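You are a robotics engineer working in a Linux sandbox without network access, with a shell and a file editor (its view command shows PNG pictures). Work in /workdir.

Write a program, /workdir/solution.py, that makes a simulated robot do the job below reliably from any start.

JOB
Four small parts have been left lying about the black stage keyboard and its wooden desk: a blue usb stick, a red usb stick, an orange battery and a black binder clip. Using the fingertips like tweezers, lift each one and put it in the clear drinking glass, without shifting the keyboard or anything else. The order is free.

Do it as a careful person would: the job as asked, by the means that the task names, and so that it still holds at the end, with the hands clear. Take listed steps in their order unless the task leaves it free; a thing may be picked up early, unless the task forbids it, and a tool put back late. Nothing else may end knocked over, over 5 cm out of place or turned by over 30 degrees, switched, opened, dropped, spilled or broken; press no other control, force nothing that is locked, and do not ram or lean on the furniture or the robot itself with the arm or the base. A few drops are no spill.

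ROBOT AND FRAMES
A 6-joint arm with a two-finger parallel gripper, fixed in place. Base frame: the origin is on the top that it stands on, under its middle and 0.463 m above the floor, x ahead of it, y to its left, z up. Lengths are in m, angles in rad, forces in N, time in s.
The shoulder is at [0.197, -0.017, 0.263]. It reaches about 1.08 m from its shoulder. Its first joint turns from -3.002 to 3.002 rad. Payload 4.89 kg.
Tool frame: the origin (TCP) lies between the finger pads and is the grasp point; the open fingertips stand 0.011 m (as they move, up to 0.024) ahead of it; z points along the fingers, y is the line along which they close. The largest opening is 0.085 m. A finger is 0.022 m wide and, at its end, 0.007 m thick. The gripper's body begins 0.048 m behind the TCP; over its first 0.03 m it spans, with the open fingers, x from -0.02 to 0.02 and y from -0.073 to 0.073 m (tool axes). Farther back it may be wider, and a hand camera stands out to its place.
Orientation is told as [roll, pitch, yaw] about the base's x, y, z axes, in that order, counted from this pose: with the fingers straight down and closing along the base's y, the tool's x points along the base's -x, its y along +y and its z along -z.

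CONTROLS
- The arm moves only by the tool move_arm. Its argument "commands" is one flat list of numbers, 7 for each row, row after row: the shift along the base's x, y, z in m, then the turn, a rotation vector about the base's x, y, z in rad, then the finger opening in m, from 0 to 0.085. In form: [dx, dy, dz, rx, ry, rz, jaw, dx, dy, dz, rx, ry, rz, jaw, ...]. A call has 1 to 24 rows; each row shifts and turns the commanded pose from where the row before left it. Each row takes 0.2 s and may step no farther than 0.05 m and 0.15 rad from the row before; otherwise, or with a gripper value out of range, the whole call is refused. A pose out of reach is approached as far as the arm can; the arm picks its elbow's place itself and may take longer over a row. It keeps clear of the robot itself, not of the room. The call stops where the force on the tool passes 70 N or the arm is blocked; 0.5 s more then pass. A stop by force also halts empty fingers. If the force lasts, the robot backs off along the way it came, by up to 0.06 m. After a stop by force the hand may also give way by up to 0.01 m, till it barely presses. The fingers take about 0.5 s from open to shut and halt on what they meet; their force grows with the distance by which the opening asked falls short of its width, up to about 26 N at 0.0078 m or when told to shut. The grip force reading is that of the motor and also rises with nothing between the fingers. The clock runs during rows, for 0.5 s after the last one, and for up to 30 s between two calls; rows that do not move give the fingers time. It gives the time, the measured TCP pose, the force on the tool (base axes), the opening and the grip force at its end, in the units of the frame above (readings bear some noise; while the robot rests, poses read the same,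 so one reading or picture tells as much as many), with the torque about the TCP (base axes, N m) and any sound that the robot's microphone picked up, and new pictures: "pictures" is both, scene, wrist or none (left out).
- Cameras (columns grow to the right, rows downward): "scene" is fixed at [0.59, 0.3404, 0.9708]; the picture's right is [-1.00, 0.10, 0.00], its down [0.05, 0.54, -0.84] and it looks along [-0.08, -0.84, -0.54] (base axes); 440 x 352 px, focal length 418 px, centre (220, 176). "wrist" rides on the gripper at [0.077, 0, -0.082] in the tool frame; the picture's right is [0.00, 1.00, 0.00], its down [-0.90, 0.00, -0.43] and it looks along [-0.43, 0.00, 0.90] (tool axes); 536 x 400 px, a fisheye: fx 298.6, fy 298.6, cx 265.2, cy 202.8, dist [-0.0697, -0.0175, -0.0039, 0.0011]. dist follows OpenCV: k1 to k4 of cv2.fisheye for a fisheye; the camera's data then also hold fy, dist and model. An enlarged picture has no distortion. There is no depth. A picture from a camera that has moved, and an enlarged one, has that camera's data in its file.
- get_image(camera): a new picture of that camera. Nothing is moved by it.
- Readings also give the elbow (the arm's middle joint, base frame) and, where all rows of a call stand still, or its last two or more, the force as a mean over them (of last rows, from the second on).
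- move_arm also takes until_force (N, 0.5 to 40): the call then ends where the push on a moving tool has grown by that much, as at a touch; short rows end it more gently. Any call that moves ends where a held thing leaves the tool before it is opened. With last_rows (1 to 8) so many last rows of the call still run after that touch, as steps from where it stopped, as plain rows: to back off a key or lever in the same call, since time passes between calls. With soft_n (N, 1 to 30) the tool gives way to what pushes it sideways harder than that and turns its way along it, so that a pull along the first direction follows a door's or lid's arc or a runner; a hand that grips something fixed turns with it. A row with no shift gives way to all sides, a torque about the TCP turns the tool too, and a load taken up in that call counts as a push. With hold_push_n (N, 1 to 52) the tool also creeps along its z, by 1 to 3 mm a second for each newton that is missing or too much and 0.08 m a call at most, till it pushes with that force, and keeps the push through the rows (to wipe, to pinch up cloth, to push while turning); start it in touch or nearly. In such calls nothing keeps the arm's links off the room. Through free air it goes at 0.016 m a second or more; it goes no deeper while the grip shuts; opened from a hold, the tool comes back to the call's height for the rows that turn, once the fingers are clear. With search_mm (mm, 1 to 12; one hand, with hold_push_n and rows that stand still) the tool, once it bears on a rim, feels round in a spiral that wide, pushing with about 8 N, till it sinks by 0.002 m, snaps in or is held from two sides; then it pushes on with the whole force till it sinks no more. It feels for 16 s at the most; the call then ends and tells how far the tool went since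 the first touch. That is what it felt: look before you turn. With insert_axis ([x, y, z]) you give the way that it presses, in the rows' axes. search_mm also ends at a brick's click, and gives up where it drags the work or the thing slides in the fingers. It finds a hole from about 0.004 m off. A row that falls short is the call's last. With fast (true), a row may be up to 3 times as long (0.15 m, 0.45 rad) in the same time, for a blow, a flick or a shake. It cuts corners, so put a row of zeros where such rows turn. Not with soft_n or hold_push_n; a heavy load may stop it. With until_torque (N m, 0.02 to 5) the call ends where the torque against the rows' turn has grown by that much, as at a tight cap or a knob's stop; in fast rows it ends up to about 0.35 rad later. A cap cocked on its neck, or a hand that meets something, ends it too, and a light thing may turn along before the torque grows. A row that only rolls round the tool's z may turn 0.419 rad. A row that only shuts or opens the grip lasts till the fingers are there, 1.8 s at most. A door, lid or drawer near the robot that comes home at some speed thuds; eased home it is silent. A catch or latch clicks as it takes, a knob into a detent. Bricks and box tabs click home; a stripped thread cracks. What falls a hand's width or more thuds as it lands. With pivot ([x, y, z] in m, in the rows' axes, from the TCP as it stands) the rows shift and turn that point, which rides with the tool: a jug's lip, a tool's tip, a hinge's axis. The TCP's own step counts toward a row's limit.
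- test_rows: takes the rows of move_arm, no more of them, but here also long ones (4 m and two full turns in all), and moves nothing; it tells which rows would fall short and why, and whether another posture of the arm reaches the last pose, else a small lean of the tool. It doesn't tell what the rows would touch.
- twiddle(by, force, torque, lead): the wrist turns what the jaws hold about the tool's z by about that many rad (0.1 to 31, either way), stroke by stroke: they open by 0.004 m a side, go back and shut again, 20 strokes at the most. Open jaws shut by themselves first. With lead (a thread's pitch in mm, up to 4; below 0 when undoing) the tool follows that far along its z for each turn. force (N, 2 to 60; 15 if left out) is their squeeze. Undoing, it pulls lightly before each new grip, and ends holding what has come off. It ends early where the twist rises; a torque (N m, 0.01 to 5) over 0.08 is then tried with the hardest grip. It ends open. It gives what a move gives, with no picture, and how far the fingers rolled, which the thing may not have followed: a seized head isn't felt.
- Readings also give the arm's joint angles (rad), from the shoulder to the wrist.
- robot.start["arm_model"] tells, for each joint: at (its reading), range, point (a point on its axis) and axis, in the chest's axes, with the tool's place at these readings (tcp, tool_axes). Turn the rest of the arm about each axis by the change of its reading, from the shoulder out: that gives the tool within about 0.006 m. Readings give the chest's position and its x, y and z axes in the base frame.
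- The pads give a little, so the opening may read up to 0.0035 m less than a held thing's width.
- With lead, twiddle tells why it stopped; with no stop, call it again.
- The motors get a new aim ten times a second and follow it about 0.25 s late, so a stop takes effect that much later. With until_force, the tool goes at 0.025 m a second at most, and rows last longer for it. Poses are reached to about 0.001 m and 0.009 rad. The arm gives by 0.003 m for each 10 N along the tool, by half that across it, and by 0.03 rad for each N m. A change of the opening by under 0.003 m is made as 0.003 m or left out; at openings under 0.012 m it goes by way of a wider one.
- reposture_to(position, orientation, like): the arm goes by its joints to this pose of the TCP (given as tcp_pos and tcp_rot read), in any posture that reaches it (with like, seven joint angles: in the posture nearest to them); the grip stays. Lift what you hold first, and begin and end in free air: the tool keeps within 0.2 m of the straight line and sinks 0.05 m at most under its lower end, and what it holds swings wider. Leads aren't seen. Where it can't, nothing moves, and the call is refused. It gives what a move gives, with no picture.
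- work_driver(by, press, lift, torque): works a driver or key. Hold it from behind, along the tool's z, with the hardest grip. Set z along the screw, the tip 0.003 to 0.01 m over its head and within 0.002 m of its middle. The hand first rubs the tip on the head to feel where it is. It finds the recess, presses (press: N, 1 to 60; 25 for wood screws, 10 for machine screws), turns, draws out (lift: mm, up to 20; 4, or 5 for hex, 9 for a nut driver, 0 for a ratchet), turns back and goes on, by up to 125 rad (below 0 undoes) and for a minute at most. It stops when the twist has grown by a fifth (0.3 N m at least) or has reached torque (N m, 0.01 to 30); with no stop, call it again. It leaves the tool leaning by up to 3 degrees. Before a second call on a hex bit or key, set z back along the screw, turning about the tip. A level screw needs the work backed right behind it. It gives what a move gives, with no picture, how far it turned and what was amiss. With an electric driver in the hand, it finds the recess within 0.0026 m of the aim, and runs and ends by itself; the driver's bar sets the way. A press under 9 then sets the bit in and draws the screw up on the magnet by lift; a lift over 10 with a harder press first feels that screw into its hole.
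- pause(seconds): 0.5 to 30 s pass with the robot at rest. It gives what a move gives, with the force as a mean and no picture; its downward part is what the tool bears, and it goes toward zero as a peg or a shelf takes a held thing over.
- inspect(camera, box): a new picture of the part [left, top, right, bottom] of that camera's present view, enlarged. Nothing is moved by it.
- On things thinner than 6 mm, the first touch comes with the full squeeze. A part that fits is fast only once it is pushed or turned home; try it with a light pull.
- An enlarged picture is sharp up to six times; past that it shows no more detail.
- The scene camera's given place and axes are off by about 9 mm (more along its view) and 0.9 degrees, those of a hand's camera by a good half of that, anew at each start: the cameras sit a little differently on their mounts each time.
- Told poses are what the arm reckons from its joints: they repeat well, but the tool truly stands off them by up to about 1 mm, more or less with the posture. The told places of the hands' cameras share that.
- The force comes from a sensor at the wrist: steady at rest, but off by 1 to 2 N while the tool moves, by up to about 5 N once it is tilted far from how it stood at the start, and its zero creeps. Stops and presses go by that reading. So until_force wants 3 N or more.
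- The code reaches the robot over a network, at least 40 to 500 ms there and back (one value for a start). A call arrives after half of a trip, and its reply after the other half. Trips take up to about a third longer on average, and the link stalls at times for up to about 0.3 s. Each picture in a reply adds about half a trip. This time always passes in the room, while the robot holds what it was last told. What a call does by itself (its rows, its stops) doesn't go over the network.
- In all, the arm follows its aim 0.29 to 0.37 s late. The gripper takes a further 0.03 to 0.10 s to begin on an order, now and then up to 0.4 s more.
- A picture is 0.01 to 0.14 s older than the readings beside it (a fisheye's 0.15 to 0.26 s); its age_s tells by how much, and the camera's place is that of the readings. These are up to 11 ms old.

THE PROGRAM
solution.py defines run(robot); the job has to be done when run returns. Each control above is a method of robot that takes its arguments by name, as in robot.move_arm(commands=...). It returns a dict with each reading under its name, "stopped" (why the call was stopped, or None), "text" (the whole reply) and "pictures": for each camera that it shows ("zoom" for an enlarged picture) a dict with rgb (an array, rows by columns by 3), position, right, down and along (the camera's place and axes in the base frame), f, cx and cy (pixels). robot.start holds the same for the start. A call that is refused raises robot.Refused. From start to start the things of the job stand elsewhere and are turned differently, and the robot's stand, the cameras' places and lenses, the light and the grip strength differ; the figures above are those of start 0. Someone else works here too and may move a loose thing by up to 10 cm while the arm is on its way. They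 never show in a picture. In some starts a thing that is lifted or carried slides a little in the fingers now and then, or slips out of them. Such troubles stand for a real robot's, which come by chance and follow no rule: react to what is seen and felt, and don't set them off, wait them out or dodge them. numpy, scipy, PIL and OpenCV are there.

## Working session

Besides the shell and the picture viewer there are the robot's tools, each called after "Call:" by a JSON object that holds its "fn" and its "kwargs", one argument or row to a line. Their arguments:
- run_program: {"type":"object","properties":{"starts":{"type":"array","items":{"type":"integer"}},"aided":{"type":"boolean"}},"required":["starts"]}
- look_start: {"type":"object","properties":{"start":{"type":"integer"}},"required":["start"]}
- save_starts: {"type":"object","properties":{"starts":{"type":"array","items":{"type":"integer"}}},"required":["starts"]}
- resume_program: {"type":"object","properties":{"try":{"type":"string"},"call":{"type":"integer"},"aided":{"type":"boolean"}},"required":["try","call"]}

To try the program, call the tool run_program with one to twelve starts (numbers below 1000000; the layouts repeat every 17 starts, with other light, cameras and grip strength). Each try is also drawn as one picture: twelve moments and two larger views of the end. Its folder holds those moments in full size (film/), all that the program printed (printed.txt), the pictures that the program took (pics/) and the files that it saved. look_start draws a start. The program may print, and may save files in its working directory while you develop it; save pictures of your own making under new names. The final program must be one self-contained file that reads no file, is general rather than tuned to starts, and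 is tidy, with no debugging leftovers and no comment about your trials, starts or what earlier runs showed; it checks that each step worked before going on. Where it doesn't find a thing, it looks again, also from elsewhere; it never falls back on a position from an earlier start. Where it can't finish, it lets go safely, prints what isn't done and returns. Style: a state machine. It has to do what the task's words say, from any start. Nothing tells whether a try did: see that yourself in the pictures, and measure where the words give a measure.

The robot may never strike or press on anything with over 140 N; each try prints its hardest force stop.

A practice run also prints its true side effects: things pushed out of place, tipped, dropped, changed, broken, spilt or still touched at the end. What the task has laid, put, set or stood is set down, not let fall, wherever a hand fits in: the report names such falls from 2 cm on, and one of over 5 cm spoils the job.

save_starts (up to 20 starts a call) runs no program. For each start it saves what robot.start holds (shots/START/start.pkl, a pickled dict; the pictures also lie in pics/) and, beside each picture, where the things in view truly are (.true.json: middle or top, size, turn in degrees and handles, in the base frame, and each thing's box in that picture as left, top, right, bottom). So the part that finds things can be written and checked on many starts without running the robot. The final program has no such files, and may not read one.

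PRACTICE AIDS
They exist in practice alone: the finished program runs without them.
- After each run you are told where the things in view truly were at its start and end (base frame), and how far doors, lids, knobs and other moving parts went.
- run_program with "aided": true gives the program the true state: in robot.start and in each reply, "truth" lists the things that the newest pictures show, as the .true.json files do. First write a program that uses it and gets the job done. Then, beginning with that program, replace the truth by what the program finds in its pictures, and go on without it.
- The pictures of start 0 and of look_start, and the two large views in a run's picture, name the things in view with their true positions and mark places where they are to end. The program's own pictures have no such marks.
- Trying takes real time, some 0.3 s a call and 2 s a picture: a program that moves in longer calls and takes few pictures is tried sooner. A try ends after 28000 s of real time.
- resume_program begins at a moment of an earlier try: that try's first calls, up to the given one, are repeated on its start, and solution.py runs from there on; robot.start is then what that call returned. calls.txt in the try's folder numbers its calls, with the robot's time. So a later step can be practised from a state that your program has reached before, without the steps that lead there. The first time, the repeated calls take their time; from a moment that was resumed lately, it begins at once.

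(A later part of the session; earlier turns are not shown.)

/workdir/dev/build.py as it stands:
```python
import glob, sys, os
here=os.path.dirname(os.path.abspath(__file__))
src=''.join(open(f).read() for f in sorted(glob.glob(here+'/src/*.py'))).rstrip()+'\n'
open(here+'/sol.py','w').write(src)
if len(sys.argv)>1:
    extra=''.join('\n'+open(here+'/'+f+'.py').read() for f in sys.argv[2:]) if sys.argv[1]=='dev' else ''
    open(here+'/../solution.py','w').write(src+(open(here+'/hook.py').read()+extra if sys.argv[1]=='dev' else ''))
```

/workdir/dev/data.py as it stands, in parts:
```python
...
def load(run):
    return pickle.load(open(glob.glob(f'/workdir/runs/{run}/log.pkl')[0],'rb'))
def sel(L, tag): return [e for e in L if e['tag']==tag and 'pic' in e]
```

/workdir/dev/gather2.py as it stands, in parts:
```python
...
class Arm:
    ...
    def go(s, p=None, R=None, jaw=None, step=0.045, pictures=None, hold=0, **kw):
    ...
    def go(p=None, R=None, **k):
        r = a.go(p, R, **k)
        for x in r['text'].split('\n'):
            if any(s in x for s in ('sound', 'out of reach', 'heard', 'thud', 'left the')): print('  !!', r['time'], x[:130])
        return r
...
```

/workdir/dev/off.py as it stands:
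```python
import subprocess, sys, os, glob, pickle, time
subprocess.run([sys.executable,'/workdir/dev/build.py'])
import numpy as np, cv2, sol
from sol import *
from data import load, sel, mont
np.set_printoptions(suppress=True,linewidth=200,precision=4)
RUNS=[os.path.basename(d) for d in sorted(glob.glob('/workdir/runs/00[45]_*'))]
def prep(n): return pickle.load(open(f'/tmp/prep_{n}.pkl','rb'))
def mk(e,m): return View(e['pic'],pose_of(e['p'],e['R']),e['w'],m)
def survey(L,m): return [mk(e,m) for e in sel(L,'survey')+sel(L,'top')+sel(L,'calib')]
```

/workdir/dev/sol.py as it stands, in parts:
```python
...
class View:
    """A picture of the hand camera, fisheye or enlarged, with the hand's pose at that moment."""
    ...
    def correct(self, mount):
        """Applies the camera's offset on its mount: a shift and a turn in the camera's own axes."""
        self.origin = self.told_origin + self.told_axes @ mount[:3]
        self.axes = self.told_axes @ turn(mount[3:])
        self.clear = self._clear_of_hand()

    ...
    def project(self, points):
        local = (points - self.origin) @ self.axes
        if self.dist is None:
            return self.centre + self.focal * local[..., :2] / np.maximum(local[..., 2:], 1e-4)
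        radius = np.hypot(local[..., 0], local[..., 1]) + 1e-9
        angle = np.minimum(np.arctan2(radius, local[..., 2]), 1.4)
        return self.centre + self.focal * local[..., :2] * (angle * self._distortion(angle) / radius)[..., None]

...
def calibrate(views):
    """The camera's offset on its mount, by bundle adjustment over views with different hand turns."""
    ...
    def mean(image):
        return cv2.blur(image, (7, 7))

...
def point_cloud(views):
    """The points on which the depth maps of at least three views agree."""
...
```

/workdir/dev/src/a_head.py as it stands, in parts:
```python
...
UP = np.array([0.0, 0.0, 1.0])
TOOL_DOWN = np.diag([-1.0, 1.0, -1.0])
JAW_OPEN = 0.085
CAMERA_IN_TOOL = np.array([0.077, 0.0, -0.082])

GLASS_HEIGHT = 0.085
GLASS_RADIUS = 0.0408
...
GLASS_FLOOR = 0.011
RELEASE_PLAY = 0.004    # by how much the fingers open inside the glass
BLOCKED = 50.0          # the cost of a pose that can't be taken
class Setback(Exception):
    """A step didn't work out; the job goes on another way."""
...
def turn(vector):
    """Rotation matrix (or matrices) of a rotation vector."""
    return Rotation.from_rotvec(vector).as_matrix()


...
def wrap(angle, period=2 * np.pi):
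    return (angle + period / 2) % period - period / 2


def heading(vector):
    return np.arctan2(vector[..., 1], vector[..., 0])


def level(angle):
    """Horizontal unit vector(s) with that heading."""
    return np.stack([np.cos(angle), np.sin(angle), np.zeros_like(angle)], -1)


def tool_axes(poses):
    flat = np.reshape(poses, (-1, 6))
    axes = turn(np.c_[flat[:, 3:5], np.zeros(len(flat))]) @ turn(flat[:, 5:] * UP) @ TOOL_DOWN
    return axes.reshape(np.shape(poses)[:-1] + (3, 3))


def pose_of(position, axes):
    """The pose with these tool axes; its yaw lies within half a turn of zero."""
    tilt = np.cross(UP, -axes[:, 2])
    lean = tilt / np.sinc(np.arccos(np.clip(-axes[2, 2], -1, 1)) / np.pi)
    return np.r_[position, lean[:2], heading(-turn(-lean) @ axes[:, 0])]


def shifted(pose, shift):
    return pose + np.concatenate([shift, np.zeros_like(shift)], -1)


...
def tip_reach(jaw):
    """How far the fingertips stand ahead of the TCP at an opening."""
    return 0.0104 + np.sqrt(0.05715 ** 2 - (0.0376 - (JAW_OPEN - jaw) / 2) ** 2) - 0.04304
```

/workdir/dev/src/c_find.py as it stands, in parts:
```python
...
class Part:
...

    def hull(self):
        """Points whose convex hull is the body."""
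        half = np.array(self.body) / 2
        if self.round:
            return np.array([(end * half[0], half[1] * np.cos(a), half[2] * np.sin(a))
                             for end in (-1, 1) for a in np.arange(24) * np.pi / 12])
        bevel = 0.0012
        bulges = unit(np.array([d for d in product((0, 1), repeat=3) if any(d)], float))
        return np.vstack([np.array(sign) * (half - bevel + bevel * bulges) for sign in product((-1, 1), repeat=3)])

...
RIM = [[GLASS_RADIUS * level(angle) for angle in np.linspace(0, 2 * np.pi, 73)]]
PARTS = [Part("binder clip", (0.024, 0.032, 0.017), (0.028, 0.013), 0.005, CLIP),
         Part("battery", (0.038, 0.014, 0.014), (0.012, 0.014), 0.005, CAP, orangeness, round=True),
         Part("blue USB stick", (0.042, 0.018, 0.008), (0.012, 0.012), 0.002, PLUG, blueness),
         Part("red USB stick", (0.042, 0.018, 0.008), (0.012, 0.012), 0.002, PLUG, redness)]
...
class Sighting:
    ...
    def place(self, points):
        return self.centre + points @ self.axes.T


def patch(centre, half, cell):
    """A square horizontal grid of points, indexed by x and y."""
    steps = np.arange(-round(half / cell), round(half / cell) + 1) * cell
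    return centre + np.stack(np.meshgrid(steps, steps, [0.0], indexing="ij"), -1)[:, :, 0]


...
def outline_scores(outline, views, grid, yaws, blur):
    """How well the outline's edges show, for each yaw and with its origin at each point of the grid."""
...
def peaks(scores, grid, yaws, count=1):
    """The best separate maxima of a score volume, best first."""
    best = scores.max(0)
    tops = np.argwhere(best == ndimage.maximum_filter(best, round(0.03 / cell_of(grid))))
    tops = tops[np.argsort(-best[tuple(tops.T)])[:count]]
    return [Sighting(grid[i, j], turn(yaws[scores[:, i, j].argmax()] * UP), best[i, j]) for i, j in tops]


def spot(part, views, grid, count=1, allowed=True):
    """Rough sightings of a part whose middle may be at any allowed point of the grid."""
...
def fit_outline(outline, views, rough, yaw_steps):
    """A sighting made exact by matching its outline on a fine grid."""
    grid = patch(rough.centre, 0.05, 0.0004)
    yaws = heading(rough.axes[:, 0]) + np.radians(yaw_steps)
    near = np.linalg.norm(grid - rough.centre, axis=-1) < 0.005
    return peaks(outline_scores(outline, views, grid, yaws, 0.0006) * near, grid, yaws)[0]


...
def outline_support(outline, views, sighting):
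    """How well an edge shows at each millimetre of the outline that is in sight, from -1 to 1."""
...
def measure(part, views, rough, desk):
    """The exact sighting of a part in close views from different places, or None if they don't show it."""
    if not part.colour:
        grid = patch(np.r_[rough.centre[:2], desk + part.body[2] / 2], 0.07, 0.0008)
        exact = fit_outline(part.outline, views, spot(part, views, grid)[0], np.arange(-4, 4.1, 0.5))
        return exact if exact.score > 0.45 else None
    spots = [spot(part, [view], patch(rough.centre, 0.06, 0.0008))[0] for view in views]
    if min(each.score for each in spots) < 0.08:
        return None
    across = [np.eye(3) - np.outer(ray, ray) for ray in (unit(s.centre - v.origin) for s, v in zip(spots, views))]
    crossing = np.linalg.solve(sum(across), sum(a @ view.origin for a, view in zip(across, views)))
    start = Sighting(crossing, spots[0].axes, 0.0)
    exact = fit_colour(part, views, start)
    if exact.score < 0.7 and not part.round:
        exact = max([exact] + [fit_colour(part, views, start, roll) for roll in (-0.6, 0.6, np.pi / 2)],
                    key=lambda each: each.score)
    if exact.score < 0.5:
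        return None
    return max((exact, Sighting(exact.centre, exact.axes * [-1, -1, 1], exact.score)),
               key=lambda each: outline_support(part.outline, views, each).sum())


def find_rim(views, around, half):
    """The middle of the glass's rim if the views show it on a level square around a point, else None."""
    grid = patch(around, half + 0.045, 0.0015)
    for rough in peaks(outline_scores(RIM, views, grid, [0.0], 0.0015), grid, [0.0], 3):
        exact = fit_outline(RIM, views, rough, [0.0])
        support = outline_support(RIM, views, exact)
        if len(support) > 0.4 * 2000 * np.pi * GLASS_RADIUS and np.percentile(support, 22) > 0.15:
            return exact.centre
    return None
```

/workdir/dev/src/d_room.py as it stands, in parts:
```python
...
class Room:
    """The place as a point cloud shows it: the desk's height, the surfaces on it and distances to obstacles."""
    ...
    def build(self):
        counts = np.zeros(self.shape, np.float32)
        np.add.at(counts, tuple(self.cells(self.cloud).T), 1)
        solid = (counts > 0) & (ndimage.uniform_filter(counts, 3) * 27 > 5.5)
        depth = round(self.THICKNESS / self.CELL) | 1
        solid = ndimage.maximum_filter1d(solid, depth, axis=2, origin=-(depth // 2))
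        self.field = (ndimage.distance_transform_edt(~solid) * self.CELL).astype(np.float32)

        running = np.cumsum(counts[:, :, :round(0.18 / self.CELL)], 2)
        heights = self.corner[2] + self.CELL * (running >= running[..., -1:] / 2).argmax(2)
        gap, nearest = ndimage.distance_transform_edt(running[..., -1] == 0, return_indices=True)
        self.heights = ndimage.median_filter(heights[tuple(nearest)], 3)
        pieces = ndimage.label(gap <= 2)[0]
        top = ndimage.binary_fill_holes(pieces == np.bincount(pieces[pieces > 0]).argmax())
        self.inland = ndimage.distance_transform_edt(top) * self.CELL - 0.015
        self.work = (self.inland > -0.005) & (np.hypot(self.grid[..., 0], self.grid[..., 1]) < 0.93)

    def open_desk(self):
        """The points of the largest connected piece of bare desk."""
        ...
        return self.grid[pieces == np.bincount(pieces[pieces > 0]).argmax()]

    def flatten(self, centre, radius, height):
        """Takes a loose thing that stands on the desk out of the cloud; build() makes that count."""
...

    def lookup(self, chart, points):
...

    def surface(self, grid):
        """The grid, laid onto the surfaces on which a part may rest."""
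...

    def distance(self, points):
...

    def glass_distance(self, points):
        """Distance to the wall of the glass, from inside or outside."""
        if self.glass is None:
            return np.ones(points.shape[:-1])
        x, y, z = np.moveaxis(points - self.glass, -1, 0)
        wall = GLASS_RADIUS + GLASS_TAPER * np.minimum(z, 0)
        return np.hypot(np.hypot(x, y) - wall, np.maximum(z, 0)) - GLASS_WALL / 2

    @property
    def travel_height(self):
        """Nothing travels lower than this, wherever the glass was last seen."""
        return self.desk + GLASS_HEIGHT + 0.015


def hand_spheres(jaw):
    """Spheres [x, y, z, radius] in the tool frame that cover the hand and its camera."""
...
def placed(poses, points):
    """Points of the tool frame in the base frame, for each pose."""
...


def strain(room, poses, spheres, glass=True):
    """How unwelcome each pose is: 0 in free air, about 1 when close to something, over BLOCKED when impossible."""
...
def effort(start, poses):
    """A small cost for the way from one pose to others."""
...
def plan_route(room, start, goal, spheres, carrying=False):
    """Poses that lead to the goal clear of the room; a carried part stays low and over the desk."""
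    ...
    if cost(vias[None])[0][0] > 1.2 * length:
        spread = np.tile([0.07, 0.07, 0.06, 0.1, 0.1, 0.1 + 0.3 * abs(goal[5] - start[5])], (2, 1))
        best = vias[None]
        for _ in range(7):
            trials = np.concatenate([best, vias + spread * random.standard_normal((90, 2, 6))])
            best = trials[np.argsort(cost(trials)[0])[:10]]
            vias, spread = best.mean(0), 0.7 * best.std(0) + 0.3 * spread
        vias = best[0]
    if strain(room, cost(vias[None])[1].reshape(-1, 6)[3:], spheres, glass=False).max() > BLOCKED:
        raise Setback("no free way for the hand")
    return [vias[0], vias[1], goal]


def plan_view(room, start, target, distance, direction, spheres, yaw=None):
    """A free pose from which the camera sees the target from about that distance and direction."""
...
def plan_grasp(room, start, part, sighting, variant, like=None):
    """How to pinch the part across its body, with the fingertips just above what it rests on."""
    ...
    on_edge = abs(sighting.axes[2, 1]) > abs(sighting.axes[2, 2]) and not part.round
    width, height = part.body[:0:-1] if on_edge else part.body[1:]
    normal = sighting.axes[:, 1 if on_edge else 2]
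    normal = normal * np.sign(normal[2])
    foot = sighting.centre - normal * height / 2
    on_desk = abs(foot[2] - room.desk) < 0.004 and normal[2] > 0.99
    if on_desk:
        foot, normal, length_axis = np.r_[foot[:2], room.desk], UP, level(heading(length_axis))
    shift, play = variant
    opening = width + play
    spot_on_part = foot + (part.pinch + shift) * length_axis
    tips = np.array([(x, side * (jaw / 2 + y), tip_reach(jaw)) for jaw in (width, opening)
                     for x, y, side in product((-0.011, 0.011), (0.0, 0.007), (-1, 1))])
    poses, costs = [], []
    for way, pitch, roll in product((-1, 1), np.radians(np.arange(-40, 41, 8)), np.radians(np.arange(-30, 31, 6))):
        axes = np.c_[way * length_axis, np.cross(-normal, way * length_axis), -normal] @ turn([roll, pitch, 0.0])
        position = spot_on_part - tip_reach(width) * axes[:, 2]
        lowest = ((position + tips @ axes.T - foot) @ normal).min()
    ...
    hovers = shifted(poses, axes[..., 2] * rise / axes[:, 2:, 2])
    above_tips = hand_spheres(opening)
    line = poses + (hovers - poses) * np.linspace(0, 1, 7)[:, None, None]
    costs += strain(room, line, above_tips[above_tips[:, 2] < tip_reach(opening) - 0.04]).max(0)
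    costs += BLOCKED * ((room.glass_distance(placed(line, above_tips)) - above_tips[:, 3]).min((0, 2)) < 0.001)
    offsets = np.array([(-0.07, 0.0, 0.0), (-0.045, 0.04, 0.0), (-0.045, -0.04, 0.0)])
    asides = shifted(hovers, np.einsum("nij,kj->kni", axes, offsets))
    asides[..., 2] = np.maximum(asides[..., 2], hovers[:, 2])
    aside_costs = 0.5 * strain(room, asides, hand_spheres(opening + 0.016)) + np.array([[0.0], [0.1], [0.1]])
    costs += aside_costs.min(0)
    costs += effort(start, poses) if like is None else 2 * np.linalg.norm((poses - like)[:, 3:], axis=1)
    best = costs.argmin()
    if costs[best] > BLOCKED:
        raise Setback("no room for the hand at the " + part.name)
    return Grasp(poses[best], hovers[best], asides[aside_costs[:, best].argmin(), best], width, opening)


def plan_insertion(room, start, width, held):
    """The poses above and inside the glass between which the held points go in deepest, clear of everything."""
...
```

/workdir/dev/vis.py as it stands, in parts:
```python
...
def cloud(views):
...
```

```bash
cd /workdir/dev; python - <<'E'
s=open('src/c_find.py').read()
a=s.index('def find_rim')
s=s[:a]+'''def find_rim(views, grid, allowed=True):
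    """The middle of the glass's rim if the views show it at an allowed point of the grid, else None."""
    for rough in peaks(outline_scores(RIM, views, grid, [0.0], 0.0015) * allowed, grid, [0.0], 3):
        exact = fit_outline(RIM, views, rough, [0.0])
        support = outline_support(RIM, views, exact)
        if len(support) > 900 * np.pi * GLASS_RADIUS and np.percentile(support, 22) > 0.17:
            return exact.centre
    return None


'''
s=s.replace('''    def hull(self):''','''    @property
    def least_score(self):
        """Rough sightings that score less than this aren't worth a closer look."""
        return 0.08 if self.colour else 0.33

    def hull(self):''')
s=s.replace('if min(each.score for each in spots) < 0.08:','if min(each.score for each in spots) < part.least_score:')
open('src/c_find.py','w').write(s)
s=open('src/d_room.py').read()
s=s.replace('''    if strain(room, cost(vias[None])[1].reshape(-1, 6)[3:], spheres, glass=False).max() > BLOCKED:''','''    if strain(room, cost(vias[None])[1], spheres - [0, 0, 0, 0.003], glass=False).max() > BLOCKED:''')
s=s.replace('''    shift, play = variant
''','''    shift, play, favourite = variant
''')
s=s.replace('''+ np.array([[0.0], [0.1], [0.1]])''','''+ 0.1 * (np.arange(3) != favourite)[:, None]''')
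open('src/d_room.py','w').write(s)
E
cat > src/e_job.py <<'E'
# ---------------------------------------------------------------- the robot

class Arm:
    """The robot, moved by poses, and its hand camera."""

    def __init__(self, robot):
        self.robot = robot
        self.reading = robot.start
        self.jaw = JAW_OPEN
        self.mount = np.zeros(6)

    @property
    def width(self):
        return max(self.reading["grip_width"], 0.0)

    @property
    def pose(self):
        axes = Rotation.from_euler("xyz", self.reading["tcp_rot"]).as_matrix() @ TOOL_DOWN
        pose = pose_of(self.reading["tcp_pos"], axes)
        wound = self.reading["joint angles"][0] - self.reading["joint angles"][-1]
        pose[5] = wound + wrap(pose[5] - wound)
        return pose

    def follow(self, goals, step=0.04, **options):
        """Moves through the poses in straight lines and comes to rest; tells whether it got there."""
        poses = [self.pose]
        for goal in goals:
            change = goal - poses[-1]
            angle = np.linalg.norm(change[3:5]) + abs(change[5])
            count = int(max(np.linalg.norm(change[:3]) / step, angle / min(0.14, 5 * step))) + 1
            poses += list(np.linspace(poses[-1], goal, count + 1)[1:])
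        poses = np.array(poses + poses[-1:] * 2)
        axes = tool_axes(poses)
        turns = Rotation.from_matrix(axes[1:] @ np.swapaxes(axes[:-1], 1, 2)).as_rotvec()
        rows = np.c_[np.diff(poses[:, :3], axis=0), turns, np.full(len(turns), self.jaw)]
        for batch in np.array_split(rows, -(-len(rows) // 24)):
            self.reading = self.robot.move_arm(commands=batch.ravel().tolist(), **options)
            if self.reading["stopped"] or "out of reach" in self.reading["text"]:
                return False
        return np.linalg.norm((self.pose - poses[-1])[:3]) < 0.004

    def feel(self, goal, step=0.005):
        """A slow straight move that ends at the first touch; tells whether it got there without one."""
        return self.follow([goal], step, until_force=3.0)

    def grip(self, jaw):
        self.jaw = jaw
        self.reading = self.robot.move_arm(commands=([0.0] * 6 + [float(jaw)]) * 4)

    def picture(self):
        return View(self.robot.get_image(camera="wrist")["pictures"]["wrist"], self.pose, self.width, self.mount)

    def enlarged(self, view, target, half):
        """An enlarged picture of what lies within half of the target in the present view."""
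        radius = half * view.focal[0] / np.linalg.norm(target - view.origin)
        middle = np.clip(view.project(target), 20, view.size - 20)
        box = np.r_[np.maximum(middle - radius, 0), np.minimum(middle + radius, view.size - 1)]
        reply = self.robot.inspect(camera="wrist", box=[int(edge) for edge in box])
        return View(reply["pictures"]["zoom"], view.pose, view.jaw, self.mount)


def ring_pose(azimuth, radius, height, lean=0.0, spin=0.0):
    """A pose on a circle about the base, with the fingers leaning outward."""
    return np.r_[radius * level(azimuth) + height * UP, lean * level(azimuth - np.pi / 2)[:2], azimuth - spin]


# ---------------------------------------------------------------- the job

class Job:
    """The state machine. Each state is a method that does one step, checks it and returns the next state.

    survey -> gauge -> choose -> (search) -> aim -> pinch -> carry -> insert -> confirm -> choose ... -> finish
    A step that fails raises Setback, which leads to recover.
    """
    TRIES = 10
    # Pinch place along the part, play between fingers and part, and the side to look from, try after try.
    VARIANTS = [(0.0, 0.014, 0), (0.0, 0.014, 0), (0.0, 0.014, 1), (-0.006, 0.008, 2), (0.006, 0.008, 0)]

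    def __init__(self, robot):
        self.robot, self.arm = robot, Arm(robot)
        self.room = None
        self.ready = False
        self.todo = list(PARTS)
        self.setbacks = dict.fromkeys(PARTS + [None], 0)
        self.searches = dict.fromkeys(PARTS, 0)
        self.leads = {part: [] for part in PARTS}
        self.last_seen = {}
        self.let_go_inside = set()
        self.part = self.sighting = self.grasp = self.inside = None
        self.held = None
        self.way_out = []

    def run(self):
        state = self.survey
        while state is not None:
            try:
                state = state()
            except (Setback, self.robot.Refused) as reason:
                print(f"{state.__name__}: {reason}")
                self.setbacks[self.part] += 1
                state = self.recover if max(self.setbacks.values()) < self.TRIES + 4 else self.give_up
        print("Not done: " + ", ".join(part.name for part in self.todo) if self.todo else "All four parts are in the glass.")

    # -- steps that several states share

    def spheres(self):
        if self.held is None:
            return hand_spheres(max(self.arm.width, self.arm.jaw))
        return np.r_[hand_spheres(self.arm.width), np.c_[self.held, np.zeros(len(self.held))]]

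    def check_hold(self):
        if self.held is not None and self.arm.width < 0.004:
            self.held = None
            self.last_seen[self.part] = self.arm.pose[:3]
            self.searches[self.part] = 0
            raise Setback(f"the {self.part.name} slipped out of the fingers")

    def move(self, goals, step):
        arrived = self.arm.follow(goals, step)
        self.check_hold()
        if not arrived:
            raise Setback("the hand didn't get where it should")

    def travel(self, goal):
        carrying = self.held is not None
        self.move(plan_route(self.room, self.arm.pose, goal, self.spheres(), carrying), 0.025 if carrying else 0.04)

    def withdraw(self):
        """Takes the hand back up the way it came down."""
        goals, self.way_out = self.way_out, []
        if goals:
            self.move(goals, 0.015)

    def look(self, target, distance, direction=UP, yaw=None):
        self.travel(plan_view(self.room, self.arm.pose, target, distance, direction, self.spheres(), yaw))
        return self.arm.picture()

    def desk_quarters(self):
        points = self.room.open_desk()
        corners = cv2.boxPoints(cv2.minAreaRect(points[:, :2].astype(np.float32)))
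        corners = corners[np.argsort(heading(corners))]
        return np.c_[(corners + corners.mean(0)) / 2, np.full(4, self.room.desk)]

    def update_glass(self, views, around, half):
        """Looks for the glass in the views; tells whether it was there."""
        room = self.room
        grid = patch(np.r_[around[:2], room.desk + GLASS_HEIGHT], half + 0.045, 0.0015)
        on_desk = (room.lookup(room.inland, grid) > 0.005) & (room.lookup(room.raised, grid) < 0.5)
        rim = find_rim(views, grid, on_desk)
        if rim is not None:
            room.glass = rim
        return rim is not None

    def search_glass(self):
        targets = list(self.desk_quarters()) if self.room.glass is None else [self.room.glass, *self.desk_quarters()]
        for direction in (UP, UP - 0.6 * level(heading(self.room.middle))):
            for target in targets:
                if self.update_glass([self.look(target, 0.3, direction)], target, 0.16):
                    return
        raise Setback("the glass isn't to be seen")

    def spot_outside_glass(self, part, views, around, half):
        """Rough sightings of the part on the desk or the keyboard, best first."""
        room = self.room
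        if part.colour:
            grid = room.surface(patch(around, half, 0.002)) + 0.003 * UP
            allowed = room.lookup(room.work, grid)
        else:
            grid = patch(np.r_[around[:2], room.desk + part.body[2] / 2], min(half, 0.3), 0.001)
            allowed = room.lookup(room.work, grid) & (room.lookup(room.heights, grid) < room.desk + 0.03)
        if room.glass is not None:
            allowed &= np.linalg.norm((grid - room.glass)[..., :2], axis=-1) > GLASS_RADIUS - 0.003
        return [each for each in spot(part, views, grid, 2, allowed) if each.score > part.least_score]

    def seen_in_glass(self):
        part, room = self.part, self.room
        floor = room.glass - (GLASS_HEIGHT - GLASS_FLOOR) * UP
        view = self.look(floor, 0.22)
        if not self.update_glass([view], room.glass, 0.12):
            self.search_glass()
        if np.linalg.norm((room.glass - floor)[:2]) > 0.02:
            floor = room.glass - (GLASS_HEIGHT - GLASS_FLOOR) * UP
            view = self.look(floor, 0.22)
        grid = patch(floor + (0.015 if part.colour else part.body[2] / 2) * UP, 0.06, 0.0008)
        within = np.linalg.norm((grid - floor)[..., :2], axis=-1) < GLASS_RADIUS - 0.008
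        return spot(part, [self.arm.enlarged(view, floor, 0.06)], grid, 1, within)[0].score > 1.2 * part.least_score

    def bare_spot(self):
        """A level hand pose over a free place on the desk, at travelling height."""
        room, spheres = self.room, self.spheres()
        points = room.open_desk()[::7]
        free = np.minimum(room.lookup(room.inland, points), room.distance(points + 0.06 * UP))
        free = np.minimum(free, room.glass_distance(points) - 0.04)
        for part in self.todo:
            if part in self.last_seen and part is not self.part:
                free = np.minimum(free, np.linalg.norm((points - self.last_seen[part])[:, :2], axis=1) - 0.03)
        lows = np.c_[points + spheres[:, 2].max() * UP, np.zeros((len(points), 2)), heading(points)]
        highs = shifted(lows, (room.travel_height + 0.003 - room.desk) * UP)
        upper = spheres[spheres[:, 2] < -0.02]
        cost = strain(room, np.array([lows, highs]), upper).max(0) - 20 * np.minimum(free, 0.055)
        best = (cost + effort(self.arm.pose, highs)).argmin()
        return highs[best], lows[best]

    def touch_down(self):
        """Lowers the hand over a free place on the desk until it, or what it holds, touches."""
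        high, low = self.bare_spot()
        self.travel(high)
        self.update_glass([self.arm.picture()], high, 0.12)
        if self.room.glass_distance(low[:3]) < 0.06:
            raise Setback("the glass has been moved into the way")
        self.way_out = [high]
        early = not self.arm.feel(shifted(low, 0.007 * UP))
        return not early and not self.arm.feel(shifted(low, -0.007 * UP), 0.001)

    # -- the states

    def survey(self):
        """Looks at the place from many sides, calibrates the camera, maps the room and spots the things."""
        arm, scene = self.arm, self.robot.start["pictures"]["scene"]
        origin, ray = np.array(scene["position"]), np.array(scene["along"])
        azimuth = heading(origin + ray * (0.3 - origin[2]) / ray[2])
        self.move([ring_pose(heading(arm.pose), 0.52, 0.66)], 0.04)
        views, close_ups = [], []
        for offset in (-0.35, -0.12, 0.12, 0.35):
            azimuths = np.linspace(heading(arm.pose), azimuth + offset, 4)[1:]
            self.move([ring_pose(each, 0.54, 0.66, 0.1) for each in azimuths], 0.04)
            views.append(arm.picture())
        self.map_room(views, close_ups)
        first, last = np.percentile(heading(self.room.grid[self.room.work]), (0.5, 99.5))
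        for count, each in enumerate(np.arange(last - 0.08, first + 0.05, -0.14)):
            self.travel(ring_pose(each, 0.62 + 0.06 * (count % 2), 0.73, 0.44, 2.9))
            views.append(arm.picture())
        for target, spin in zip(self.desk_quarters(), (2.2, 1.1, 0.0, -0.9)):
            views.append(self.look(target, 0.36, yaw=heading(target) - spin))
            close_ups.append(arm.enlarged(views[-1], target, 0.15))
        self.map_room(views, close_ups)
        room = self.room
        if not self.update_glass(views, room.middle, 0.33):
            self.search_glass()
        room.flatten(room.glass, GLASS_RADIUS + 0.015, GLASS_HEIGHT + 0.02)
        for part in PARTS:
            if part.colour:
                self.leads[part] = self.spot_outside_glass(part, views, room.middle, 0.4)
            else:
                self.leads[part] = self.spot_outside_glass(part, close_ups, room.open_desk().mean(0), 0.3)
            for lead in self.leads[part][:1]:
                self.last_seen[part] = lead.centre
                if lead.centre[2] < room.desk + 0.03:
                    room.flatten(lead.centre, 0.04, 0.025)
        room.build()
        return self.gauge

    def map_room(self, views, close_ups):
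        self.arm.mount = calibrate(views)
        for view in views + close_ups:
            view.correct(self.arm.mount)
        self.room = Room(point_cloud(views))

    def gauge(self):
        """Touches the bare desk once, which ties the camera's heights to those of the fingertips."""
        arm, room = self.arm, self.room
        arm.jaw = 0.018
        if not self.touch_down():
            raise Setback("the desk wasn't felt where it was seen")
        near = room.cloud[(np.abs(room.cloud - arm.pose[:3] * [1, 1, 0] - room.desk * UP) < [0.06, 0.06, 0.004]).all(1)]
        felt = arm.pose[2] - tip_reach(arm.width)
        error = np.median(near[:, 2]) - felt
        arm.mount = arm.mount + error * np.r_[TOOL_Z_IN_CAMERA, 0.0, 0.0, 0.0]
        room.desk = felt
        room.glass[2] = felt + GLASS_HEIGHT
        self.withdraw()
        self.ready = True
        return self.choose

    def choose(self):
        """Takes the next part; one that keeps failing waits until the others have had their turn."""
        waiting = [part for part in self.todo if self.setbacks[part] < self.TRIES]
        if not waiting:
            self.part = None
            return self.finish
        self.part = min(waiting, key=lambda part: self.setbacks[part] // 4)
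        return self.aim if self.leads[self.part] else self.search

    def search(self):
        """Looks for the part near where it was, in the glass, and then everywhere, from above and aslant."""
        part, room = self.part, self.room
        stage, self.searches[part] = self.searches[part], self.searches[part] + 1
        self.arm.jaw = JAW_OPEN
        toward_base = -level(heading(room.middle))
        if stage == 0 and part in self.last_seen:
            around, half = room.surface(self.last_seen[part]), 0.2
            plans = [(around, UP), (around, UP + 0.5 * toward_base)]
        else:
            if self.seen_in_glass():
                return self.tick_off
            if stage > 1 and part in self.let_go_inside:
                print(f"The {part.name} was let go inside the glass and isn't seen outside it.")
                return self.tick_off
            around, half = room.middle if part.colour else room.open_desk().mean(0), 0.4
            raised = room.surface(room.grid[room.work & (room.raised > 0.5)])
            targets = list(self.desk_quarters())
            if part.colour:
                targets += [each.mean(0) for each in np.array_split(raised[np.argsort(heading(raised))], 2)]
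            slant = turn((0.0, 0.9, -0.9)[stage % 3] * UP) @ toward_base * (0.0 if stage < 2 else 1.0)
            plans = [(target, UP + slant) for target in targets]
        views = [self.look(target, 0.3, direction) for target, direction in plans[:0]]
        close_ups = []
        for target, direction in plans:
            views.append(self.look(target, 0.3, direction))
            close_ups.append(self.arm.enlarged(views[-1], target, 0.17))
        self.update_glass(views, room.glass, 0.12)
        self.leads[part] = self.spot_outside_glass(part, close_ups, around, half)
        if self.leads[part]:
            return self.aim
        if stage == 0:
            return self.search
        raise Setback(f"the {part.name} isn't to be seen")

    def aim(self):
        """Measures the part from two close views and brings the open fingers above it."""
        arm, part = self.arm, self.part
        sighting = self.leads[part].pop(0)
        variant = self.VARIANTS[self.setbacks[part] % len(self.VARIANTS)]
        grasp = plan_grasp(self.room, arm.pose, part, sighting, variant)
        for _ in range(3):
            arm.jaw, close_ups = grasp.opening + 0.016, []
            for pose in (grasp.aside, grasp.hover):
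                self.travel(pose)
                view = arm.picture()
                self.update_glass([view], self.room.glass, 0.12)
                close_ups.append(arm.enlarged(view, sighting.centre, 0.06))
            sighting = measure(part, close_ups, sighting, self.room.desk)
            if sighting is None:
                raise Setback(f"the {part.name} isn't where it was thought to be")
            self.last_seen[part], self.searches[part] = sighting.centre, 0
            grasp = plan_grasp(self.room, arm.pose, part, sighting, variant, like=grasp.pinch)
            if np.linalg.norm((grasp.hover - arm.pose) / [1, 1, 1, 20, 20, 20]) < 0.025:
                self.sighting, self.grasp, self.leads[part] = sighting, grasp, []
                arm.jaw = grasp.opening
                self.travel(grasp.hover)
                return self.pinch
        raise Setback(f"the {part.name} can't be measured")

    def pinch(self):
        """Goes down around the part, makes sure that it is still there, closes the fingers and lifts it."""
        arm, part, grasp, sighting = self.arm, self.part, self.grasp, self.sighting
        back = grasp.hover - grasp.pinch
        back /= back[2]
        self.way_out = [grasp.hover]
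        if not arm.feel(grasp.pinch + 0.028 * back):
            raise Setback("something is in the way of the hand")
        close_up = arm.enlarged(arm.picture(), sighting.centre, 0.06)
        again = spot(part, [close_up], patch(sighting.centre, 0.06, 0.0008))[0]
        if again.score < part.least_score or np.linalg.norm(again.centre - sighting.centre) > 0.005:
            raise Setback(f"the {part.name} has been moved")
        self.leads[part] = [sighting]
        if not arm.feel(grasp.pinch + 0.004 * back, 0.004):
            raise Setback("something is in the way of the fingers")
        if not arm.feel(grasp.pinch, 0.001):
            arm.follow([shifted(arm.pose, 0.0015 * UP)])
        arm.grip(0.0)
        if abs(arm.width - grasp.width) > 0.0035:
            arm.grip(grasp.opening)
            raise Setback(f"the fingers didn't close on the {part.name} as they should")
        self.leads[part] = []
        self.held = (sighting.place(part.corners()) - arm.pose[:3]) @ tool_axes(arm.pose)
        self.held[:, 1] -= self.held[:, 1].mean()
        self.way_out = [shifted(arm.pose, 0.012 * UP), grasp.hover]
        self.withdraw()
        return self.carry

    def carry(self):
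        """Brings the part above the glass, and makes sure of the glass's place from there."""
        arm, room = self.arm, self.room
        for _ in range(4):
            expected = room.glass
            above, inside = plan_insertion(room, arm.pose, arm.width, self.held)
            self.travel(above)
            if not self.update_glass([arm.picture()], expected, 0.12):
                self.search_glass()
            elif np.linalg.norm(room.glass - expected) < 0.006:
                self.way_out = [shifted(above, room.glass - expected)]
                self.inside = shifted(inside, room.glass - expected)
                self.move(self.way_out, 0.01)
                return self.insert
        raise Setback("the glass's place is unsure")

    def insert(self):
        """Lowers the part into the glass, checks that it is well inside, and lets go."""
        arm, room, expected = self.arm, self.room, self.room.glass
        arm.feel(self.inside, 0.003)
        self.check_hold()
        if placed(arm.pose, self.held)[:, 2].mean() > room.glass[2] - 0.012:
            raise Setback(f"the {self.part.name} met something before it was inside the glass")
        if not self.update_glass([arm.picture()], expected, 0.03) or np.linalg.norm(room.glass - expected) > 0.008:
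            raise Setback("the glass isn't around the fingers")
        arm.grip(arm.width + RELEASE_PLAY)
        self.held = None
        self.let_go_inside.add(self.part)
        self.last_seen[self.part], self.searches[self.part] = room.glass, 0
        self.withdraw()
        return self.confirm

    def confirm(self):
        """Looks into the glass for the part; if it doesn't show there, it is looked for outside."""
        return self.tick_off if self.seen_in_glass() else self.search

    def tick_off(self):
        self.todo.remove(self.part)
        return self.choose

    def recover(self):
        """Gets the hand back into free air and decides how to go on."""
        self.withdraw()
        if self.held is not None:
            return self.carry if self.setbacks[self.part] % 2 else self.set_down
        if not self.ready:
            return self.survey if self.room is None or self.room.glass is None else self.gauge
        return self.choose

    def set_down(self):
        """Lays the held part on a free place on the desk, to be taken afresh."""
        self.touch_down()
        self.check_hold()
        self.arm.grip(self.arm.width + 0.008)
        self.held = None
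        self.last_seen[self.part], self.searches[self.part] = self.arm.pose[:3], 0
        self.withdraw()
        return self.choose

    def finish(self):
        """Takes the hand well clear of everything."""
        self.travel(ring_pose(heading(self.room.glass), 0.52, 0.62))
        return None

    def give_up(self):
        """Lets go of anything held, on what lies below, and raises the hand."""
        start = self.arm.pose
        if self.held is not None:
            self.arm.feel(np.r_[start[:2], self.room.desk, start[3:]])
            self.arm.grip(self.arm.width + RELEASE_PLAY)
        self.arm.follow([start] + self.way_out, 0.015)
        return None


def run(robot):
    Job(robot).run()
E
python - <<'E'
s=open('/workdir/dev/src/e_job.py').read()
s=s.replace('''        views = [self.look(target, 0.3, direction) for target, direction in plans[:0]]
        close_ups = []
''','''        views, close_ups = [], []
''')
open('/workdir/dev/src/e_job.py','w').write(s)
s=open('/workdir/dev/src/a_head.py').read()
s=s.replace('''CAMERA_IN_TOOL = np.array([0.077, 0.0, -0.082])
''','''CAMERA_IN_TOOL = np.array([0.077, 0.0, -0.082])
TOOL_Z_IN_CAMERA = np.array([0.0, -0.431, 0.902])
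''')
open('/workdir/dev/src/a_head.py','w').write(s)
s=open('/workdir/dev/src/d_room.py').read()
s=s.replace('''        pieces = ndimage.label(gap <= 2)[0]
''','''        self.raised = ndimage.uniform_filter(np.float32(self.heights > self.desk + 0.05), 31)
        pieces = ndimage.label(gap <= 2)[0]
''')
open('/workdir/dev/src/d_room.py','w').write(s)
E
cat > hook.py <<'E'


# ---- dev hook
import pickle as _pk, time as _tm, traceback as _tb, functools as _ft
_LOG=[]; _F=open('trace.txt','w'); _J=[None]; _T0=_tm.time()
np.set_printoptions(suppress=True,precision=4,linewidth=220)
def _say(*a):
    j=_J[0]; print(f"[{j.arm.reading['time']:.1f} c{_N[0]} r{_tm.time()-_T0:.0f}]",*a,file=_F,flush=True)
_N=[0]; _S=['']
class _Rob:
    def __init__(s,r): s.r=r; s.start=r.start; s.Refused=r.Refused
    def __getattr__(s,n):
        def f(**k):
            rep=getattr(s.r,n)(**k); _N[0]+=1
            for x in rep['text'].split('\n'):
                if any(w in x for w in ('heard','out of reach','stopped','left the')): _say('   !!',x[:150])
            if rep.get('truth'): _J[0].truth=rep['truth']
            return rep
        return f
_vi=View.__init__
def _init(s,pic,pose,jaw,mount):
    _vi(s,pic,pose,jaw,mount); s.n=len(_LOG); _LOG.append(dict(tag=_S[0],pic=pic,pose=pose,w=jaw,mount=mount.copy(),call=_N[0],truth=getattr(_J[0],'truth',None)))
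View.__init__=_init
def _state(name):
    f=getattr(Job,name)
    @_ft.wraps(f)
    def g(s):
        _S[0]=name+' '+(s.part.name if s.part else ''); _say('==',_S[0],s.arm.pose,'w',s.arm.width)
        try: return f(s)
        except Exception as e: _say('   EXC',repr(e)); raise
    setattr(Job,name,g)
for _n in 'survey gauge choose search aim pinch carry insert confirm tick_off recover set_down finish give_up'.split(): _state(_n)
def _fmt(r):
    if isinstance(r,Sighting): return f"({r.centre} {np.degrees(Rotation.from_matrix(r.axes).as_euler('xyz')).round(1)} {r.score:.2f})"
    if isinstance(r,(list,tuple)): return ' '.join(_fmt(x) for x in r)
    if isinstance(r,Grasp): return f"pinch {r.pinch} aside {r.aside[:3]-r.hover[:3]}"
    return str(r)
def _trace(name):
    f=globals()[name]
    def g(*a,**k):
        t=_tm.time(); r=f(*a,**k); vs=[v.n for x in a if isinstance(x,list) for v in x if isinstance(v,View)]
        if name!='plan_route' or _tm.time()-t>0.15: _say('  ',name,vs[-3:] or '',_fmt(r[:2] if name=='plan_route' else r),f'{_tm.time()-t:.1f}s')
        return r
    globals()[name]=g
for _n in 'calibrate spot measure find_rim plan_grasp plan_insertion plan_view plan_route'.split(): _trace(_n)
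_feel=Arm.feel
def _feel2(s,goal,step=0.005):
    r=_feel(s,goal,step); _say('   feel',r,'err mm',(1000*(s.pose-goal)).round(1),'z',round(s.pose[2],4),'F',s.reading['ft_force']); return r
Arm.feel=_feel2
def run(robot):
    j=_J[0]=Job(_Rob(robot))
    try: j.run()
    except Exception: _tb.print_exc(); _tb.print_exc(file=_F)
    _say('end',j.arm.mount*1000,j.room.desk if j.room else None)
    _pk.dump(dict(log=_LOG,cloud=j.room.cloud.astype(np.float32) if j.room else None,desk=j.room.desk if j.room else None),open('log2.pkl','wb'))
E
python build.py dev && cat > t13.py <<'E'
from off import *
n='005_start8'; L=load(n); D=prep(n); room=Room(D['pts'].astype(float)); T=sel(L,'calib')[-1]['truth']; P=dict(zip(('clip','battery','blue','red'),PARTS))
room.glass=np.r_[T['glass']['centre'][:2],room.desk+0.085]; room.flatten(room.glass,0.056,0.105); room.build()
start=ring_pose(-0.8,0.54,0.62); print(room.middle)
for k,part in P.items():
    t=time.time(); yaw=np.radians(T[k]['yaw']+(0 if k=='battery' else 90)); s=Sighting(np.array(T[k]['centre']),turn(yaw*UP)@turn([0,-0.114*(k=='blue'),0]),1)
    g=plan_grasp(room,start,part,s,(0,0.014,0)); print(k,g.pinch,g.hover[:3],g.aside[:3]-g.hover[:3],strain(room,np.array([g.hover,g.aside]),hand_spheres(0.04)),round(time.time()-t,2))
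    held=(s.place(part.corners())-g.pinch[:3])@tool_axes(g.pinch)
    for G in ((0.432,-0.487),(0.52,-0.524),(0.57,-0.46)):
        room.glass=np.r_[G,room.desk+0.085]; t=time.time()
        try:
            a,i=plan_insertion(room,g.hover,g.width,held); t1=time.time()-t
            r=plan_route(room,g.hover,a,np.r_[hand_spheres(g.width),np.c_[held,np.zeros(len(held))]],True)
            print('   ',G,i-np.r_[room.glass,0,0,0],'low',round(placed(i,held)[:,2].min()-room.glass[2],4),round(t1,2),round(time.time()-t,2),r[0][:3],r[1][:3])
        except Setback as e: print('   ',G,e)
    room.glass=np.r_[T['glass']['centre'][:2],room.desk+0.085]
E
python t13.py
```

```text
[ 0.5738 -0.4071  0.3004]
clip [ 0.3461 -0.5692  0.3245  0.     -0.      0.5934] [ 0.3461 -0.5692  0.4275] [0.058  0.0391 0.    ] [0. 0.] 0.05
    (0.432, -0.487) [-0.004  -0.002  -0.0016  0.      0.      0.5934] low -0.0246 0.23 0.42 [ 0.3734 -0.5425  0.4278] [ 0.4007 -0.5157  0.4281]
    (0.52, -0.524) [-0.0044  0.0026 -0.0017  0.06   -0.1039 -0.0726] low -0.0273 0.23 0.42 [ 0.3763 -0.5581  0.4247] [ 0.4304 -0.5564  0.4264]
    (0.57, -0.46) [ 0.0018  0.0021  0.0043 -0.5196 -0.3    -1.1846] low -0.0254 0.24 0.45 [ 0.3852 -0.5206  0.4238] [ 0.4627 -0.4352  0.4239]
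battery [ 0.4321 -0.6451  0.3268 -0.0987 -0.0987 -0.7854] [ 0.4218 -0.6348  0.4298] [ 0.049  -0.049   0.0097] [0. 0.] 0.05
    (0.432, -0.487) [ 0.      0.     -0.0145  0.      0.     -0.7854] low -0.0429 0.23 0.23 [ 0.4252 -0.5855  0.4312] [ 0.4286 -0.5363  0.4325]
    (0.52, -0.524) [ 0.002   0.0028 -0.0107  0.06   -0.1039 -0.0726] low -0.037 0.23 0.43 [ 0.4431 -0.6143  0.4311] [ 0.4724 -0.5764  0.4311]
    (0.57, -0.46) [-0.0056 -0.0042  0.0012 -0.3    -0.5196 -0.2679] low -0.0285 0.24 0.45 [ 0.4402 -0.612   0.4355] [ 0.4851 -0.4708  0.432 ]
blue [ 0.6717 -0.2727  0.4423 -0.1545  0.0061  0.7914] [ 0.672  -0.2649  0.4923] [0.0492 0.0492 0.    ] [0. 0.] 0.05
    (0.432, -0.487) [ 0.002   0.002  -0.0126  0.      0.      0.7914] low -0.0409 0.25 0.46 [ 0.5658 -0.3666  0.488 ] [ 0.483 -0.423  0.435]
    (0.52, -0.524) [ 0.002   0.0028 -0.0108  0.06   -0.1039 -0.0726] low -0.0413 0.23 0.45 [ 0.6323 -0.3065  0.4976] [ 0.4334 -0.4851  0.4424]
    (0.57, -0.46) [ 0.0025  0.003  -0.0009 -0.5196 -0.3    -1.1846] low -0.0401 0.24 0.43 [ 0.612  -0.3342  0.494 ] [ 0.5351 -0.4009  0.433 ]
red [ 0.7885 -0.1953  0.4227  0.     -0.     -2.426 ] [ 0.7885 -0.1953  0.4727] [-0.0528 -0.0459  0.    ] [0. 0.] 0.04
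    (0.432, -0.487) [ 0.002   0.002  -0.0126  0.      0.     -2.426 ] low -0.0383 0.23 0.43 [ 0.6644 -0.2728  0.5051] [ 0.4797 -0.4258  0.4595]
    (0.52, -0.524) [-0.0021  0.0028 -0.0088  0.06   -0.1039 -0.0726] low -0.0372 0.23 0.46 [ 0.704  -0.2419  0.4914] [ 0.4605 -0.4645  0.4601]
    (0.57, -0.46) [-0.0061 -0.0039  0.0031 -0.3    -0.5196 -0.2679] low -0.0319 0.26 0.48 [ 0.6856 -0.2553  0.4993] [ 0.503  -0.4338  0.4593]
```

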